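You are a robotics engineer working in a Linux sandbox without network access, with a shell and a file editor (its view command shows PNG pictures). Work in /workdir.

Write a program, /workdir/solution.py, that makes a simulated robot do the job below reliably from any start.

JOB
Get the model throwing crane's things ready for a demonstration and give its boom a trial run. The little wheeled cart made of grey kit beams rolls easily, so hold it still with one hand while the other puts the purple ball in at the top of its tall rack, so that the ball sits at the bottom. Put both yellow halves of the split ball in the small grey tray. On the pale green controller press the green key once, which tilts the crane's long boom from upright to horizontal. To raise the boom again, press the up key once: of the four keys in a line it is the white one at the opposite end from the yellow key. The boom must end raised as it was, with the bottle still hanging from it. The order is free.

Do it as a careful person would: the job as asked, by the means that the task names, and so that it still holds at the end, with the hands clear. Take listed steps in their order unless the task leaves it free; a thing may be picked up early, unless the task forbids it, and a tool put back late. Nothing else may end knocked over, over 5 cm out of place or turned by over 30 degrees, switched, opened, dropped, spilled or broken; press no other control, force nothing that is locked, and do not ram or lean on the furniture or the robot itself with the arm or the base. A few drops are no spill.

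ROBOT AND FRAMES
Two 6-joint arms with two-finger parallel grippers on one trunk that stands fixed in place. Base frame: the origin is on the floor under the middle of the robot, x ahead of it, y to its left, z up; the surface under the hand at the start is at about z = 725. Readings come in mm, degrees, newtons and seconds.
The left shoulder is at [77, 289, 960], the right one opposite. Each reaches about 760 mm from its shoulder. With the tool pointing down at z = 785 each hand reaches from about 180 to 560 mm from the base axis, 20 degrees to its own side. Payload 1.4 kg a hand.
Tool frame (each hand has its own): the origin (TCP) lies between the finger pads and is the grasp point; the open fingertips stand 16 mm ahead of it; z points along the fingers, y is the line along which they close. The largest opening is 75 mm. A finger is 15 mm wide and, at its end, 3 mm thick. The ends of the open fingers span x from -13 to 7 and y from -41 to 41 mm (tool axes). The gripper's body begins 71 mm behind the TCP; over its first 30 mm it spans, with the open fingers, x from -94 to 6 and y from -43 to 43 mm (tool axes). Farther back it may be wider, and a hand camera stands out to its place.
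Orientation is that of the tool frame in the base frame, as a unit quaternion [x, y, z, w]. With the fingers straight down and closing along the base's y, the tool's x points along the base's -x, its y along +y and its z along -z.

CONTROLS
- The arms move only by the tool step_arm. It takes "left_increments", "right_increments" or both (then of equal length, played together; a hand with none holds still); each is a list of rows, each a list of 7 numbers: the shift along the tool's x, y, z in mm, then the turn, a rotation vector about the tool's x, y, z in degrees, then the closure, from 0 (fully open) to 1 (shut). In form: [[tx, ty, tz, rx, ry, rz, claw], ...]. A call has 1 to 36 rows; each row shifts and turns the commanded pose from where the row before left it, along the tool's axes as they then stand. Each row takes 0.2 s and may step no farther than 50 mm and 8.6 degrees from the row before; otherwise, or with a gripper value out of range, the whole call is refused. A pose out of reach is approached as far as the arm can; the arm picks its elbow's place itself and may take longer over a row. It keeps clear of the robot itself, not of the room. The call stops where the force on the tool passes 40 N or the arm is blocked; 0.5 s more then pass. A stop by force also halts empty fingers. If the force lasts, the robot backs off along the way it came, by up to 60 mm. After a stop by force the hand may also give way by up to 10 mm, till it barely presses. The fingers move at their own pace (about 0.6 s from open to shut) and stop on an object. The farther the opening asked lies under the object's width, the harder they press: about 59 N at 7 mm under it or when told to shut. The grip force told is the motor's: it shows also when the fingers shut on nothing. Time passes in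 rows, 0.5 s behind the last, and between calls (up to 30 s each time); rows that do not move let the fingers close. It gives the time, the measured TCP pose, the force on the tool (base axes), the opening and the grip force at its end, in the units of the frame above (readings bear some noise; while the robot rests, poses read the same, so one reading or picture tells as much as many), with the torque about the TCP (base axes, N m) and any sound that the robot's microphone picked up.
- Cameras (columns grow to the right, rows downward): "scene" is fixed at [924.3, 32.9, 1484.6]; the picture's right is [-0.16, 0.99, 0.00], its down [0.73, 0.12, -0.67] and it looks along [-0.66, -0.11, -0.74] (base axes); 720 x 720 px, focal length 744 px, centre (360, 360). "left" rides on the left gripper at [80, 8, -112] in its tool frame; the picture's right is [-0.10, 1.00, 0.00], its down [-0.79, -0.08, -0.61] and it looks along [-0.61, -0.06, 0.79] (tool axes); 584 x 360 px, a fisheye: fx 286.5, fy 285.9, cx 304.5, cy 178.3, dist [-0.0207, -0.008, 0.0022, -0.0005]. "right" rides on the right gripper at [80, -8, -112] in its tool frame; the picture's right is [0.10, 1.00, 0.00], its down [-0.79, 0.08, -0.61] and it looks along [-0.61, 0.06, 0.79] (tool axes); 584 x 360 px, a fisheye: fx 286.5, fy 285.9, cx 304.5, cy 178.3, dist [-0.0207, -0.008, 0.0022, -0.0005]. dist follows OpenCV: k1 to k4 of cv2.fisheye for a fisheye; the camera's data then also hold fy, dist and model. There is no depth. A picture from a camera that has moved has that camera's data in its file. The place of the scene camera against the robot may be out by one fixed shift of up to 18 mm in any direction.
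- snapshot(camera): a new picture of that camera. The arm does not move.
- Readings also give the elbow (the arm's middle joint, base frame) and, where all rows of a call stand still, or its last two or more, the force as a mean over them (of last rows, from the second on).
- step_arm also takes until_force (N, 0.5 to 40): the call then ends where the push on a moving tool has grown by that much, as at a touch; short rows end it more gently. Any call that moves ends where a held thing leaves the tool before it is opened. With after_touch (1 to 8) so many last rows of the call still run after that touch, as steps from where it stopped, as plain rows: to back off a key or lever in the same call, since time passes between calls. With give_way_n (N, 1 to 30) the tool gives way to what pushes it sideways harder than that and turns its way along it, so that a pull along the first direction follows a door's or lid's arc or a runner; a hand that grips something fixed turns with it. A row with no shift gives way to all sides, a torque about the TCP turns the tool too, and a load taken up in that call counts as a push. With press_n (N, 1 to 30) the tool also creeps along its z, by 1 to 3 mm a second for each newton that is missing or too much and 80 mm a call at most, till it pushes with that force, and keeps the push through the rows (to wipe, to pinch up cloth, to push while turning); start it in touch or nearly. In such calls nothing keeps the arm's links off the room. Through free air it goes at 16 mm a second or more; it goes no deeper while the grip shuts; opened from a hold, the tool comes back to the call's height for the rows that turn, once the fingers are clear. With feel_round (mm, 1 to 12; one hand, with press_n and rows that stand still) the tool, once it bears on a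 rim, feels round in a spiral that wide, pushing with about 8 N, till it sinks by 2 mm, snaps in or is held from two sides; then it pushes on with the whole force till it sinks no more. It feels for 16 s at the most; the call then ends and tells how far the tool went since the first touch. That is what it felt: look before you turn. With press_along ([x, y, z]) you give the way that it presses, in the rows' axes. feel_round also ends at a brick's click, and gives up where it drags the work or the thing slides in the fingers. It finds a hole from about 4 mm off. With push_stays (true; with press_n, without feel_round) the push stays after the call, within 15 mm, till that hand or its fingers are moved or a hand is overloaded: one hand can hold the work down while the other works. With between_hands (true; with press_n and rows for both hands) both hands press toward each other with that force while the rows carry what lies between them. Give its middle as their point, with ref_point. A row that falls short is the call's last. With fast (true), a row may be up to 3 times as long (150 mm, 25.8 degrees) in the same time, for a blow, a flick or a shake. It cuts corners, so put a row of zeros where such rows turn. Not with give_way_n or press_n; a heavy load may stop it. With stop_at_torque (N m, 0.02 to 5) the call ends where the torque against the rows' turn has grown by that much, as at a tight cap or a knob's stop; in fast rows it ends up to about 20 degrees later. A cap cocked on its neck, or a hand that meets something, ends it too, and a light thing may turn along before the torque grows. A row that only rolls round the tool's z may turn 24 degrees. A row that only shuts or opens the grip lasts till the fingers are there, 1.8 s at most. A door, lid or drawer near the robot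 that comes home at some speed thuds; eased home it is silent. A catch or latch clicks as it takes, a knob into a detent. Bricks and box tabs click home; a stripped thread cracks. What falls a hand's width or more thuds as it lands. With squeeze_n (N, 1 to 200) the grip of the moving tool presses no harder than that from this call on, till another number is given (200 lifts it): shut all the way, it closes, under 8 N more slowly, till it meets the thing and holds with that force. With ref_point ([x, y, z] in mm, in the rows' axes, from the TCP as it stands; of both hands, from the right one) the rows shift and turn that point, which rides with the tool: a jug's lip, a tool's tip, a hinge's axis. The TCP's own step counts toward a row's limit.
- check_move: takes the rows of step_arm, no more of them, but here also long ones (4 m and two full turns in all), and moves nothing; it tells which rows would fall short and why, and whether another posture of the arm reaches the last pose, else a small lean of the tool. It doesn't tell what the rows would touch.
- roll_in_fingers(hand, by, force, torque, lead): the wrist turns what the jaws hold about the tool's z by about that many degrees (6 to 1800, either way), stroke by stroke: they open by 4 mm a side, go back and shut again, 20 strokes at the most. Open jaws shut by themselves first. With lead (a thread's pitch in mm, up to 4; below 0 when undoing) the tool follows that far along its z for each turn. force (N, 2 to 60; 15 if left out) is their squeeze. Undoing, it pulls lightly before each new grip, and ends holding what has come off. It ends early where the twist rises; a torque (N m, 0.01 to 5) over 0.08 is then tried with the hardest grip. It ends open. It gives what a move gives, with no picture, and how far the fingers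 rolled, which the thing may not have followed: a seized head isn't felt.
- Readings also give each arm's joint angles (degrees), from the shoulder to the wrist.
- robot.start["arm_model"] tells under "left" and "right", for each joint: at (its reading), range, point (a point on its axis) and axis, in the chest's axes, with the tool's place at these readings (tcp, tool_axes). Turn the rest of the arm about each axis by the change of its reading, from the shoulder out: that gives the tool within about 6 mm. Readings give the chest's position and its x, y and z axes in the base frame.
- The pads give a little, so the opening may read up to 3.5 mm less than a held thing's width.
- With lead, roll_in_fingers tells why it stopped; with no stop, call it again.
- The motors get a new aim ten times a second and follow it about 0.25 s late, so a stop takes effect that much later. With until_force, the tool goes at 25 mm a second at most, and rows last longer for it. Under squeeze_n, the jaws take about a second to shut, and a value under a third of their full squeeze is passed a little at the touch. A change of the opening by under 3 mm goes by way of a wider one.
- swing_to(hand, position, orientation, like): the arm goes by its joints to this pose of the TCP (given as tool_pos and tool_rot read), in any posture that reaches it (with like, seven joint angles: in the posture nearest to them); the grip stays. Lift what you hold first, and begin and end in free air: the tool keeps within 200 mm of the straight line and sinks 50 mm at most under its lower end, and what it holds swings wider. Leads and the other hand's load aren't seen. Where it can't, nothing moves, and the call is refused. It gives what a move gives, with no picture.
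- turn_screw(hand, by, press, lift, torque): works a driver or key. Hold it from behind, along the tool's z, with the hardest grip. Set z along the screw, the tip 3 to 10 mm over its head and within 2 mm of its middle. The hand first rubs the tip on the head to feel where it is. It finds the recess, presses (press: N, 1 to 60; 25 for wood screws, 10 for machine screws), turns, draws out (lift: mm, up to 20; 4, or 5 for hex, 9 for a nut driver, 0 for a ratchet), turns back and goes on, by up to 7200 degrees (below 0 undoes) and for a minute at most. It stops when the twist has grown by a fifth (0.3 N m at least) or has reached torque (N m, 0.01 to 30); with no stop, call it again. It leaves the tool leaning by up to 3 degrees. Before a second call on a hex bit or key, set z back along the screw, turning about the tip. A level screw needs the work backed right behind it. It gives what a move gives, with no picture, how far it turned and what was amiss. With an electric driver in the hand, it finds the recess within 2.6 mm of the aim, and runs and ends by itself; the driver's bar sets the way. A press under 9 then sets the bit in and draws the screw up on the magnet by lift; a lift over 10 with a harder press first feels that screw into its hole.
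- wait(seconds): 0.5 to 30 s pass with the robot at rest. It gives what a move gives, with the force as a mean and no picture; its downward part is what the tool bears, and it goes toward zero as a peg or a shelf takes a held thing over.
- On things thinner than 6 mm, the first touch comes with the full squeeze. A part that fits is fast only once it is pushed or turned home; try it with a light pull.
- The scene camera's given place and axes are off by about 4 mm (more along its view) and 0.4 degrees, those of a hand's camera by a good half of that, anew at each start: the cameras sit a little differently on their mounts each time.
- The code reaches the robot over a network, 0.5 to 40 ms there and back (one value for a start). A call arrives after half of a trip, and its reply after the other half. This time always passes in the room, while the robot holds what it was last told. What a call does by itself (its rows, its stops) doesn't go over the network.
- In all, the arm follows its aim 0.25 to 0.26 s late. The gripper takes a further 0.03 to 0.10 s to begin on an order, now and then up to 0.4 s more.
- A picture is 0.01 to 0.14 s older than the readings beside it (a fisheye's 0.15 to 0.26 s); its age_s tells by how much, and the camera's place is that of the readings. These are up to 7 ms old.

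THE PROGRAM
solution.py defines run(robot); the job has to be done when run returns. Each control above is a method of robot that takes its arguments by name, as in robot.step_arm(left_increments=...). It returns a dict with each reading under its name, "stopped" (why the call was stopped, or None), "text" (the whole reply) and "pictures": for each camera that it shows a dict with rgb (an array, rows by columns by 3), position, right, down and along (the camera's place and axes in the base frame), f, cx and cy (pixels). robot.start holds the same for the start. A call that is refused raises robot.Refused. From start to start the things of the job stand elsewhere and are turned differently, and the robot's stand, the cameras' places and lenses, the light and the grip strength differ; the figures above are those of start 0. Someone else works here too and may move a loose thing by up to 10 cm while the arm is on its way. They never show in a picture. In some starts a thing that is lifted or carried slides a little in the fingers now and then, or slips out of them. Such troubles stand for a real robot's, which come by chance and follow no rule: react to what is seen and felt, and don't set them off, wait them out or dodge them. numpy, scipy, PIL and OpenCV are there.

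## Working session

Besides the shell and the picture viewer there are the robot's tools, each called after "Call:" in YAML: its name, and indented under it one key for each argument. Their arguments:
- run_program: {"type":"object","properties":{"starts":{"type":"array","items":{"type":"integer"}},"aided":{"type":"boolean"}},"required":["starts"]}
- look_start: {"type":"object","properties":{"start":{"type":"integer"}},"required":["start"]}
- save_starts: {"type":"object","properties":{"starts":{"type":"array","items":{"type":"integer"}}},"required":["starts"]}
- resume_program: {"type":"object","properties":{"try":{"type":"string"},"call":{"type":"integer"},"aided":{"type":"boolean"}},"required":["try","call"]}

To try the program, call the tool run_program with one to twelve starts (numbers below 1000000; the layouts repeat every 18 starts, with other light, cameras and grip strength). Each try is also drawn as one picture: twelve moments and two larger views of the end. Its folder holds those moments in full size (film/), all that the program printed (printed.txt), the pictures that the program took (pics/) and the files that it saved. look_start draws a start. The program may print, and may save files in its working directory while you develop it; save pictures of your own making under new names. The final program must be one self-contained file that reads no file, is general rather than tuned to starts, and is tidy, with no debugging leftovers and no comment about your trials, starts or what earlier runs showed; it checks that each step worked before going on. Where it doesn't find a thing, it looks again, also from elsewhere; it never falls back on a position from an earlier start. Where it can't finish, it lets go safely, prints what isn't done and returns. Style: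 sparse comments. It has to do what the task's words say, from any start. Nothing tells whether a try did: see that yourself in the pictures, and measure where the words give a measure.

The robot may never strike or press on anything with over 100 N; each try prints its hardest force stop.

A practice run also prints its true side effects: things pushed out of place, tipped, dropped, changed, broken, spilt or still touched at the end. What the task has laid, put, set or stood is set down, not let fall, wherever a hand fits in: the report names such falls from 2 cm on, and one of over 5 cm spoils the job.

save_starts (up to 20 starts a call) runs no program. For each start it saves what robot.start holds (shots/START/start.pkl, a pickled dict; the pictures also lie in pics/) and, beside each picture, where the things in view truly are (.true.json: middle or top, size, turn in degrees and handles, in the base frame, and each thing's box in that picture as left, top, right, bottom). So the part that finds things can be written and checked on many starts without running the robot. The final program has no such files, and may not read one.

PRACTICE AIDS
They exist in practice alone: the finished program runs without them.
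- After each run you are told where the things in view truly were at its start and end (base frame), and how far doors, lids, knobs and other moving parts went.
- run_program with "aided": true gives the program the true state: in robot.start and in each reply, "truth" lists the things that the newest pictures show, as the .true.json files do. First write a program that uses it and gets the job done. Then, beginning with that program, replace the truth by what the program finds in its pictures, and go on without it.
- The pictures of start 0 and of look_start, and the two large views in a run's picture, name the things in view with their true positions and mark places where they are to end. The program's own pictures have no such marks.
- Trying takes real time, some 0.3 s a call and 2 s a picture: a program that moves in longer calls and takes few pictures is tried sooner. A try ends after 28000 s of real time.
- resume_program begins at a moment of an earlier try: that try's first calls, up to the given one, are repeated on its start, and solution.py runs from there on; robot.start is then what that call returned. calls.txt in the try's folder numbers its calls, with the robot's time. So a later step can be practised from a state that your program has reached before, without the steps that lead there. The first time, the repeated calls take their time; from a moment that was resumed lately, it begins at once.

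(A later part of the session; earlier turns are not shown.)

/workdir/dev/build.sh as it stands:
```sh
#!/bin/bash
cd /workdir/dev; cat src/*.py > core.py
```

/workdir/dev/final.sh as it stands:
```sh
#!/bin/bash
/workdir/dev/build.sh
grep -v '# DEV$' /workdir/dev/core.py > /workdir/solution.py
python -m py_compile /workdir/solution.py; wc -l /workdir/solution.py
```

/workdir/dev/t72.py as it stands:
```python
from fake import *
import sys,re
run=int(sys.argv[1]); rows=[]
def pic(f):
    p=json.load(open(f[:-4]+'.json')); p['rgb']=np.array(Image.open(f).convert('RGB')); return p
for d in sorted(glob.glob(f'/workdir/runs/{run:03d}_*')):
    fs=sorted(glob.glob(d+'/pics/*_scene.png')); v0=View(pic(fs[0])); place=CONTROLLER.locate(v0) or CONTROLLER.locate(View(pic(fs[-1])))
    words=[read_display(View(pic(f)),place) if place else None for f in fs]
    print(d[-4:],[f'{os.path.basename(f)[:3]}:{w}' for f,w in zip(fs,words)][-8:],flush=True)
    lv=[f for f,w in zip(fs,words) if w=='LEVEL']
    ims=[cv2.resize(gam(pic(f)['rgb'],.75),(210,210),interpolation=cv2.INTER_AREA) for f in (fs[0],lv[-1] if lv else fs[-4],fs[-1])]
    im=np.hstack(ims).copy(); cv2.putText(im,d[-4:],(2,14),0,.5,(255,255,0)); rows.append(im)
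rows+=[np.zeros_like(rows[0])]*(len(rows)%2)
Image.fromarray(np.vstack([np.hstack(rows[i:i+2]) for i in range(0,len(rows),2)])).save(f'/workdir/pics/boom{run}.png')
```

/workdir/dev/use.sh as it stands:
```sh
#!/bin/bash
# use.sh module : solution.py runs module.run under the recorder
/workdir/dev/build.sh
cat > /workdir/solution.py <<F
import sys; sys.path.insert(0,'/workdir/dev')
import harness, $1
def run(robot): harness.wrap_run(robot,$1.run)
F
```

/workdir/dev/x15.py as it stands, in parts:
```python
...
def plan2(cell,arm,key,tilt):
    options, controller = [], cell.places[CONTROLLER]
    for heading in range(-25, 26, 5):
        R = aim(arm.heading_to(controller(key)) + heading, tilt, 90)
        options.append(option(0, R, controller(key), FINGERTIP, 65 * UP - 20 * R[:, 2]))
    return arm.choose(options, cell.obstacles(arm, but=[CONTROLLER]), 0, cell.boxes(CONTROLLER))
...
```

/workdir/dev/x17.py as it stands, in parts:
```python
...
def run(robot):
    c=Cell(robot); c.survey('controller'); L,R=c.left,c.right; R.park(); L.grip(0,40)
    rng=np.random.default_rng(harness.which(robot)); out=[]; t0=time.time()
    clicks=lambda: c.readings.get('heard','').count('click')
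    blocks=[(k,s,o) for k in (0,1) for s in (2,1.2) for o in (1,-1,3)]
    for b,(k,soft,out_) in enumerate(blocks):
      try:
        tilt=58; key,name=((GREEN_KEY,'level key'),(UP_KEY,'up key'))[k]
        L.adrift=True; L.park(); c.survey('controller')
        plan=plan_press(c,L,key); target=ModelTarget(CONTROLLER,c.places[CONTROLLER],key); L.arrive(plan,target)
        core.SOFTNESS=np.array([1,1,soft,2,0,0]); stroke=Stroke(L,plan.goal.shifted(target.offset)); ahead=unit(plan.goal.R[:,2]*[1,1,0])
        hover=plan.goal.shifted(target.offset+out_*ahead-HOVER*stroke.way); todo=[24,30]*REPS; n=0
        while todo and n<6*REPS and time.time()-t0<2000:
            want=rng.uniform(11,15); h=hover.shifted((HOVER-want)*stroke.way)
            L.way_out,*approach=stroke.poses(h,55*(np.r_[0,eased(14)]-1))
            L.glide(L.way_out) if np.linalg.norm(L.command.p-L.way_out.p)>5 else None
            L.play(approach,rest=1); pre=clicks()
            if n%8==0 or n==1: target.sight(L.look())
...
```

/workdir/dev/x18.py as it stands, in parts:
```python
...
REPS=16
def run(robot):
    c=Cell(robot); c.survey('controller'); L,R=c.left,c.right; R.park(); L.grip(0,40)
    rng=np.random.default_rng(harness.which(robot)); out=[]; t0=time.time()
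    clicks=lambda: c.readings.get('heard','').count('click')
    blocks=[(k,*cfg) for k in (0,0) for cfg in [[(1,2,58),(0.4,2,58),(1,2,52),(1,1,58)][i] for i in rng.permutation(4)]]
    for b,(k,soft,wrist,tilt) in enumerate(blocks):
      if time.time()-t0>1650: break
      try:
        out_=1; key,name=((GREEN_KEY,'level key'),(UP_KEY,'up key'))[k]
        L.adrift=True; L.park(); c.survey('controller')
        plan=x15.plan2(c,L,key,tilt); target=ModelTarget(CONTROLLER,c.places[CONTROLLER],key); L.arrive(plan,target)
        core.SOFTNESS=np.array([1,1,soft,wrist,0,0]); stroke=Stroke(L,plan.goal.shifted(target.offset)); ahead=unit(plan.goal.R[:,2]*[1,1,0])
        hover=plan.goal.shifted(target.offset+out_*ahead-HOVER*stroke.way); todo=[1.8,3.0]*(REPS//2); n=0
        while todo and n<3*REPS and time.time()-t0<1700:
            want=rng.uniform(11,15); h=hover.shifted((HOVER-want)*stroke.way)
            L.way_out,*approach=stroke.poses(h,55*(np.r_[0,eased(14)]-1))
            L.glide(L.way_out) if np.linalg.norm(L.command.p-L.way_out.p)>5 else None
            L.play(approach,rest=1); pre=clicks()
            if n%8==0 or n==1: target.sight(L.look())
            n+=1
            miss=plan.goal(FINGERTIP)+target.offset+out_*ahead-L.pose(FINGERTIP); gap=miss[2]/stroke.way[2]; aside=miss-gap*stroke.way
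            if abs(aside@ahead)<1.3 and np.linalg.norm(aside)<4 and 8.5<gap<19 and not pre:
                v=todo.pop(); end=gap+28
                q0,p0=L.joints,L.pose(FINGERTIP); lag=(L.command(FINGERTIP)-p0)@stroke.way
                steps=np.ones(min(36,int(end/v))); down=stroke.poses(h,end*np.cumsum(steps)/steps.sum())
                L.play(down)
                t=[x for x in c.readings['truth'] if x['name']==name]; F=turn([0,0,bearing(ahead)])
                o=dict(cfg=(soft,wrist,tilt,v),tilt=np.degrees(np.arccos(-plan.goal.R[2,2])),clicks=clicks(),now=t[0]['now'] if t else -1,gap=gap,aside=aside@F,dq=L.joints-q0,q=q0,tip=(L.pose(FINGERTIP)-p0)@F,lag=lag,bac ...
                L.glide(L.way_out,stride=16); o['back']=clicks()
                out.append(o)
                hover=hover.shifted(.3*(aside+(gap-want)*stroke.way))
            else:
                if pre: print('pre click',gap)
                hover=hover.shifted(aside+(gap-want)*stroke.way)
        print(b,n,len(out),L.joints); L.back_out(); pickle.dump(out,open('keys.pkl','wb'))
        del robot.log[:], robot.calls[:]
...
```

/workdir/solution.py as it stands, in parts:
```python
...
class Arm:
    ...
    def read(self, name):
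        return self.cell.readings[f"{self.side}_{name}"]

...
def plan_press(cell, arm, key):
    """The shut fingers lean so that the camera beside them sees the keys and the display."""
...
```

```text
truly, at the end (base frame, mm): ball cart middle [365.0, -136.0, 834.0], turned -127.0 degrees; plastic ball middle [353.0, -137.0, 796.0], turned -171.0 degrees; cart ball rack top [354.0, -136.0, 770.0], turned -127.0 degrees; half of a split ball middle [405.0, 65.0, 742.0], turned 140.0 degrees; grey scrap tray top [431.0, 78.0, 728.0], turned -136.0 degrees; half of a split ball middle [462.0, 101.0, 742.0], turned 94.0 degrees; level key middle [640.0, 30.0, 770.0], slid to -0.0 (shut 0.0, open 2.0); up key middle [652.0, 52.0, 770.0], slid to -0.0 (shut 0.0, open 2.0); printer front flap middle [279.0, -456.0, 935.0], turned to -0.0 degrees (shut 0.0, open 88.0); ball gate middle [330.0, -114.0, 781.0], turned to -0.0 degrees (shut 0.0, open 95.0); cart lamp key middle [410.0, -170.0, 796.0], slid to -0.0 (shut 0.0, open 2.0); cart wheel middle [353.0, -211.0, 753.0], turned to 1.4 degrees (shut 0.0, open 360.0); cart front wheel middle [275.0, -137.0, 736.0], turned to 9.9 degrees (shut 0.0, open 360.0); cart front wheel middle [339.0, -51.0, 736.0], turned to 17.9 degrees (shut 0.0, open 360.0); cart wheel middle [433.0, -104.0, 753.0], turned to 6.3 degrees (shut 0.0, open 360.0); scrap tray middle [431.0, 78.0, 742.0], turned -136.0 degrees
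truly, parts that move: level key slides from 0 (shut) to 2 (open) mm: -0 at the start, -0 to 2 on the way, -0 at the end; up key slides from 0 (shut) to 2 (open) mm: -0 at the start, -0 to 2 on the way, -0 at the end; cart lamp key slides from 0 (shut) to 2 (open) mm: -0 at the start, -0 to -0 on the way, -0 at the end; ball gate turns from 0 (shut) to 95 (open) degrees: 0 at the start, 0 to 0 on the way, -0 at the end; cart wheel turns from 0 (shut) to 360 (open) degrees: 0 at the start, -0.8 to 0 on the way, -0.8 at the end; cart wheel turns from 0 (shut) to 360 (open) degrees: 0 at the start, -0.3 to 0 on the way, -0.3 at the end; cart front wheel turns from 0 (shut) to 360 (open) degrees: 0 at the start, 0 to 0 on the way, 0 at the end; cart front wheel turns from 0 (shut) to 360 (open) degrees: 0 at the start, -0.5 to 0 on the way, -0.5 at the end
All done.

start 1032: the program ran to its end; ended at 313 s after 143 calls; force stops 0; side effects: none; picture: runs/042_start1032/film.png
truly, at the start (base frame, mm): ball cart middle [389.0, -38.0, 834.0], turned -105.0 degrees; plastic ball middle [532.0, -138.0, 751.0], turned -172.0 degrees; cart ball rack top [379.0, -41.0, 770.0], turned -105.0 degrees; half of a split ball middle [534.0, 231.0, 738.0], turned -139.0 degrees; grey scrap tray top [434.0, 171.0, 728.0], turned 41.0 degrees; half of a split ball middle [502.0, 35.0, 738.0], turned -135.0 degrees; level key middle [640.0, 100.0, 770.0], slid to -0.0 (shut 0.0, open 2.0); up key middle [652.0, 123.0, 770.0], slid to -0.0 (shut 0.0, open 2.0); ball gate middle [348.0, -30.0, 781.0], turned to 0.0 degrees (shut 0.0, open 95.0); cart lamp key middle [443.0, -52.0, 796.0], slid to -0.0 (shut 0.0, open 2.0); cart wheel middle [406.0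, -112.0, 753.0], turned to 0.0 degrees (shut 0.0, open 360.0); cart front wheel middle [306.0, -71.0, 736.0], turned to 0.0 degrees (shut 0.0, open 360.0); cart front wheel middle [334.0, 32.0, 736.0], turned to 0.0 degrees (shut 0.0, open 360.0); scrap tray middle [434.0, 171.0, 742.0], turned 41.0 degrees; cart wheel middle [440.0, 18.0, 753.0], turned to 0.0 degrees (shut 0.0, open 360.0); printer front flap middle [279.0, -385.0, 935.0], turned to -0.0 degrees (shut 0.0, open 88.0)
truly, at the end (base frame, mm): ball cart middle [388.0, -38.0, 834.0], turned -105.0 degrees; plastic ball middle [378.0, -41.0, 796.0], turned 145.0 degrees; cart ball rack top [378.0, -41.0, 770.0], turned -105.0 degrees; half of a split ball middle [447.0, 199.0, 742.0], turned 170.0 degrees; grey scrap tray top [432.0, 177.0, 728.0], turned 41.0 degrees; half of a split ball middle [408.0, 168.0, 742.0], turned -122.0 degrees; level key middle [639.0, 100.0, 770.0], slid to -0.0 (shut 0.0, open 2.0); up key middle [652.0, 123.0, 770.0], slid to -0.0 (shut 0.0, open 2.0); printer front flap middle [279.0, -385.0, 935.0], turned to -0.0 degrees (shut 0.0, open 88.0); ball gate middle [347.0, -30.0, 781.0], turned to 0.0 degrees (shut 0.0, open 95.0); cart front wheel middle [305.0, -71.0, 736.0], turned to 4.9 degrees (shut 0.0, open 360.0); cart wheel middle [405.0, -111.0, 753.0], turned to 1.7 degrees (shut 0.0, open 360.0); cart lamp key middle [442.0, -52.0, 796.0], slid to -0.0 (shut 0.0, open 2.0); scrap tray middle [432.0, 177.0, 742.0], turned 41.0 degrees; cart front wheel middle [332.0, 32.0, 736.0], turned to 7.4 degrees (shut 0.0, open 360.0); printer paper drawer middle [373.0, -435.0, 776.0], slid to 0.0 (shut 0.0, open 310.0)
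truly, parts that move: level key slides from 0 (shut) to 2 (open) mm: -0 at the start, -0 to 2 on the way, -0 at the end; up key slides from 0 (shut) to 2 (open) mm: -0 at the start, -0 to 2 on the way, -0 at the end; ball gate turns from 0 (shut) to 95 (open) degrees: 0 at the start, 0 to 0 on the way, 0 at the end; cart lamp key slides from 0 (shut) to 2 (open) mm: -0 at the start, -0 to -0 on the way, -0 at the end; cart wheel turns from 0 (shut) to 360 (open) degrees: 0 at the start, -0.8 to 0 on the way, -0.8 at the end; cart front wheel turns from 0 (shut) to 360 (open) degrees: 0 at the start, -1.6 to 0 on the way, -1.6 at the end; cart front wheel turns from 0 (shut) to 360 (open) degrees: 0 at the start, -0.7 to 0 on the way, -0.7 at the end; cart wheel turns from 0 (shut) to 360 (open) degrees: 0 at the start, 0 to 0 on the way, 0 at the end
All done.

start 1033: the program ran to its end; ended at 355 s after 163 calls; force stops 0; side effects: none; picture: runs/042_start1033/film.png
truly, at the start (base frame, mm): ball cart middle [341.0, -168.0, 834.0], turned -122.0 degrees; plastic ball middle [519.0, -266.0, 751.0], turned 3.0 degrees; cart ball rack top [330.0, -169.0, 770.0], turned -122.0 degrees; half of a split ball middle [515.0, 120.0, 738.0], turned -113.0 degrees; grey scrap tray top [404.0, 61.0, 728.0], turned -21.0 degrees; half of a split ball middle [488.0, -107.0, 738.0], turned 11.0 degrees; level key middle [604.0, -6.0, 770.0], slid to -0.0 (shut 0.0, open 2.0); up key middle [617.0, 17.0, 770.0], slid to -0.0 (shut 0.0, open 2.0); cart lamp key middle [388.0, -198.0, 796.0], slid to -0.0 (shut 0.0, open 2.0); cart wheel middle [335.0, -244.0, 753.0], turned to 0.0 degrees (shut 0.0, open 360.0); ball gate middle [304.0,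 -149.0, 781.0], turned to 0.0 degrees (shut 0.0, open 95.0); cart wheel middle [406.0, -130.0, 753.0], turned to 0.0 degrees (shut 0.0, open 360.0); printer front flap middle [244.0, -491.0, 935.0], turned to -0.0 degrees (shut 0.0, open 88.0); cart front wheel middle [252.0, -175.0, 736.0], turned to 0.0 degrees (shut 0.0, open 360.0); cart front wheel middle [309.0, -85.0, 736.0], turned to 0.0 degrees (shut 0.0, open 360.0); scrap tray middle [404.0, 61.0, 742.0], turned -21.0 degrees
truly, at the end (base frame, mm): ball cart middle [340.0, -168.0, 834.0], turned -122.0 degrees; plastic ball middle [329.0, -165.0, 796.0], turned 87.0 degrees; cart ball rack top [330.0, -169.0, 770.0], turned -122.0 degrees; half of a split ball middle [374.0, 64.0, 742.0], turned -56.0 degrees; grey scrap tray top [401.0, 61.0, 728.0], turned -19.0 degrees; half of a split ball middle [437.0, 56.0, 742.0], turned 13.0 degrees; level key middle [604.0, -6.0, 770.0], slid to -0.0 (shut 0.0, open 2.0); up key middle [617.0, 17.0, 770.0], slid to -0.0 (shut 0.0, open 2.0); ball gate middle [304.0, -149.0, 781.0], turned to 0.0 degrees (shut 0.0, open 95.0); cart lamp key middle [388.0, -198.0, 796.0], slid to -0.0 (shut 0.0, open 2.0); printer front flap middle [244.0, -491.0, 935.0], turned to -0.0 degrees (shut 0.0, open 88.0); cart wheel middle [335.0, -244.0, 753.0], turned to -0.0 degrees (shut 0.0, open 360.0); cart front wheel middle [251.0, -175.0, 736.0], turned to 3.4 degrees (shut 0.0, open 360.0); cart front wheel middle [308.0, -85.0, 736.0], turned to 5.9 degrees (shut 0.0, open 360.0); cart wheel middle [406.0, -130.0, 753.0], turned to 1.0 degrees (shut 0.0, open 360.0); long boom middle [584.0, 250.0, 977.0], turned to -0.0 degrees (shut 0.0, open 54.0)
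truly, parts that move: level key slides from 0 (shut) to 2 (open) mm: -0 at the start, -0 to 2 on the way, -0 at the end; up key slides from 0 (shut) to 2 (open) mm: -0 at the start, -0 to 2 on the way, -0 at the end; cart lamp key slides from 0 (shut) to 2 (open) mm: -0 at the start, -0 to -0 on the way, -0 at the end; cart wheel turns from 0 (shut) to 360 (open) degrees: 0 at the start, -1.4 to 0 on the way, -0 at the end; ball gate turns from 0 (shut) to 95 (open) degrees: 0 at the start, 0 to 0 on the way, 0 at the end; cart wheel turns from 0 (shut) to 360 (open) degrees: 0 at the start, -0.2 to 1 on the way, 1 at the end; printer front flap turns from 0 (shut) to 88 (open) degrees: -0 at the start, -0 to -0 on the way, -0 at the end; cart front wheel turns from 0 (shut) to 360 (open) degrees: 0 at the start, -0.8 to 0 on the way, -0.8 at the end
All done.
```

```bash
cd /workdir/dev; cp ../solution.py solution_042.py
timeout 400 python t72.py 42 | cut -c1-120
python - <<'E'
s=open('x18.py').read()
import re
s=re.sub(r"blocks=.*","blocks=[(k,sl) for k in rng.permutation(2) for sl in rng.permutation([26.5,28.5])]",s)
s=s.replace("for b,(k,soft,wrist,tilt) in","for b,(k,sl) in").replace("if time.time()-t0>1650: break","if time.time()>END: break").replace("time.time()-t0<1700","time.time()<END")
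s=s.replace("plan=x15.plan2(c,L,key,tilt)","plan=plan_press(c,L,key)").replace("core.SOFTNESS=np.array([1,1,soft,wrist,0,0])","core.SLANT=np.radians(sl)")
s=s.replace("todo=[1.8,3.0]*(REPS//2)","todo=[1.8]*REPS").replace("cfg=(soft,wrist,tilt,v)","cfg=(float(sl),)").replace("REPS=16","import calendar\nEND=calendar.timegm((2026,12,23,2,8,0))\nREPS=22")
open('x19.py','w').write(s)
E
python -c "import x19,time; print((x19.END-time.time())/60)"; sed -n 6,20p x19.py | cut -c1-170
```

```text
1022 ['097:UP', '098:UP', '156:UP', '175:LEVEL', '177:LEVEL', '195:UP', '198:UP', '199:UP']
1023 ['070:UP', '071:UP', '125:UP', '143:LEVEL', '145:LEVEL', '167:UP', '170:UP', '171:UP']
1024 ['079:UP', '081:UP', '137:UP', '152:LEVEL', '154:LEVEL', '171:UP', '174:UP', '175:UP']
1025 ['079:UP', '081:UP', '135:UP', '156:LEVEL', '158:LEVEL', '177:UP', '180:UP', '181:UP']
1026 ['100:UP', '101:UP', '154:UP', '172:LEVEL', '174:LEVEL', '195:UP', '198:UP', '199:UP']
1027 ['079:UP', '080:UP', '134:UP', '152:LEVEL', '154:LEVEL', '171:UP', '174:UP', '175:UP']
1028 ['083:UP', '084:UP', '137:UP', '152:LEVEL', '154:LEVEL', '172:UP', '175:UP', '176:UP']
1029 ['079:UP', '080:UP', '144:UP', '161:LEVEL', '163:LEVEL', '178:UP', '181:UP', '182:UP']
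1030 ['072:UP', '074:UP', '130:UP', '145:LEVEL', '147:LEVEL', '162:UP', '165:UP', '166:UP']
1031 ['075:UP', '077:UP', '140:UP', '155:LEVEL', '157:LEVEL', '174:UP', '177:UP', '178:UP']
1032 ['079:UP', '081:UP', '132:UP', '147:LEVEL', '149:LEVEL', '168:UP', '171:UP', '172:UP']
1033 ['093:UP', '094:UP', '153:UP', '171:LEVEL', '173:LEVEL', '190:UP', '193:UP', '194:UP']
42.549070700009665
def run(robot):
    c=Cell(robot); c.survey('controller'); L,R=c.left,c.right; R.park(); L.grip(0,40)
    rng=np.random.default_rng(harness.which(robot)); out=[]; t0=time.time()
    clicks=lambda: c.readings.get('heard','').count('click')
    blocks=[(k,sl) for k in rng.permutation(2) for sl in rng.permutation([26.5,28.5])]
    for b,(k,sl) in enumerate(blocks):
      if time.time()>END: break
      try:
        out_=1; key,name=((GREEN_KEY,'level key'),(UP_KEY,'up key'))[k]
        L.adrift=True; L.park(); c.survey('controller')
        plan=plan_press(c,L,key); target=ModelTarget(CONTROLLER,c.places[CONTROLLER],key); L.arrive(plan,target)
        core.SLANT=np.radians(sl); stroke=Stroke(L,plan.goal.shifted(target.offset)); ahead=unit(plan.goal.R[:,2]*[1,1,0])
        hover=plan.goal.shifted(target.offset+out_*ahead-HOVER*stroke.way); todo=[1.8]*REPS; n=0
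        while todo and n<3*REPS and time.time()<END:
            want=rng.uniform(11,15); h=hover.shifted((HOVER-want)*stroke.way)
```

View /workdir/pics/boom42.png

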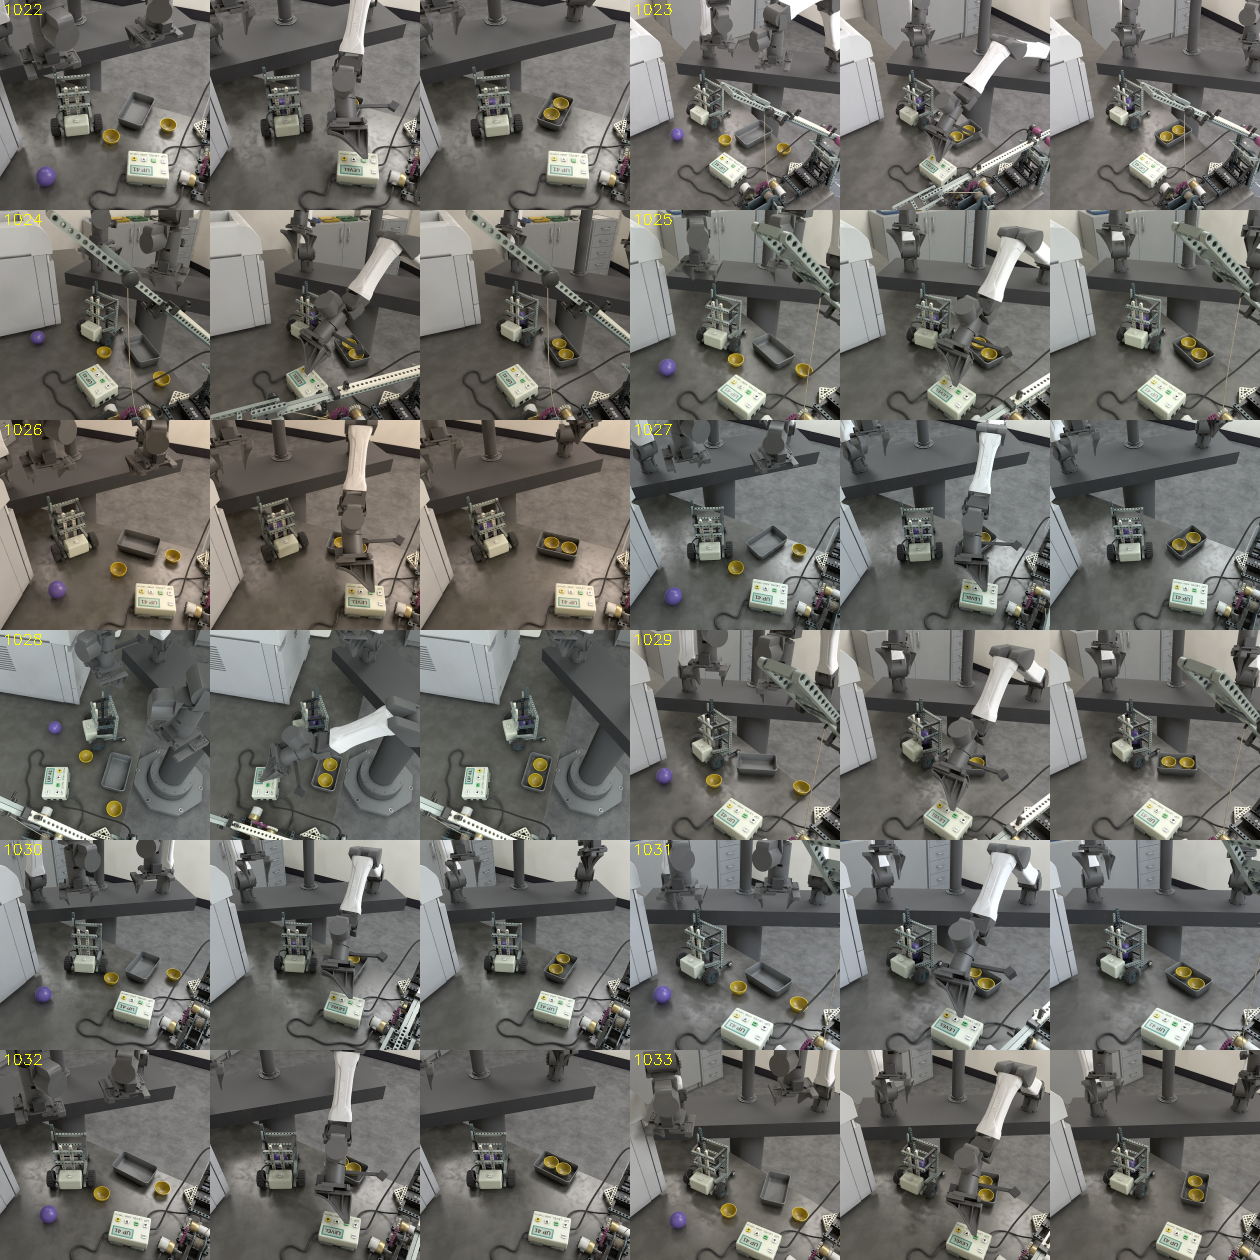

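```bash
cd /workdir/dev; ./build.sh; ./use.sh x19
```

```text
(no output)
```

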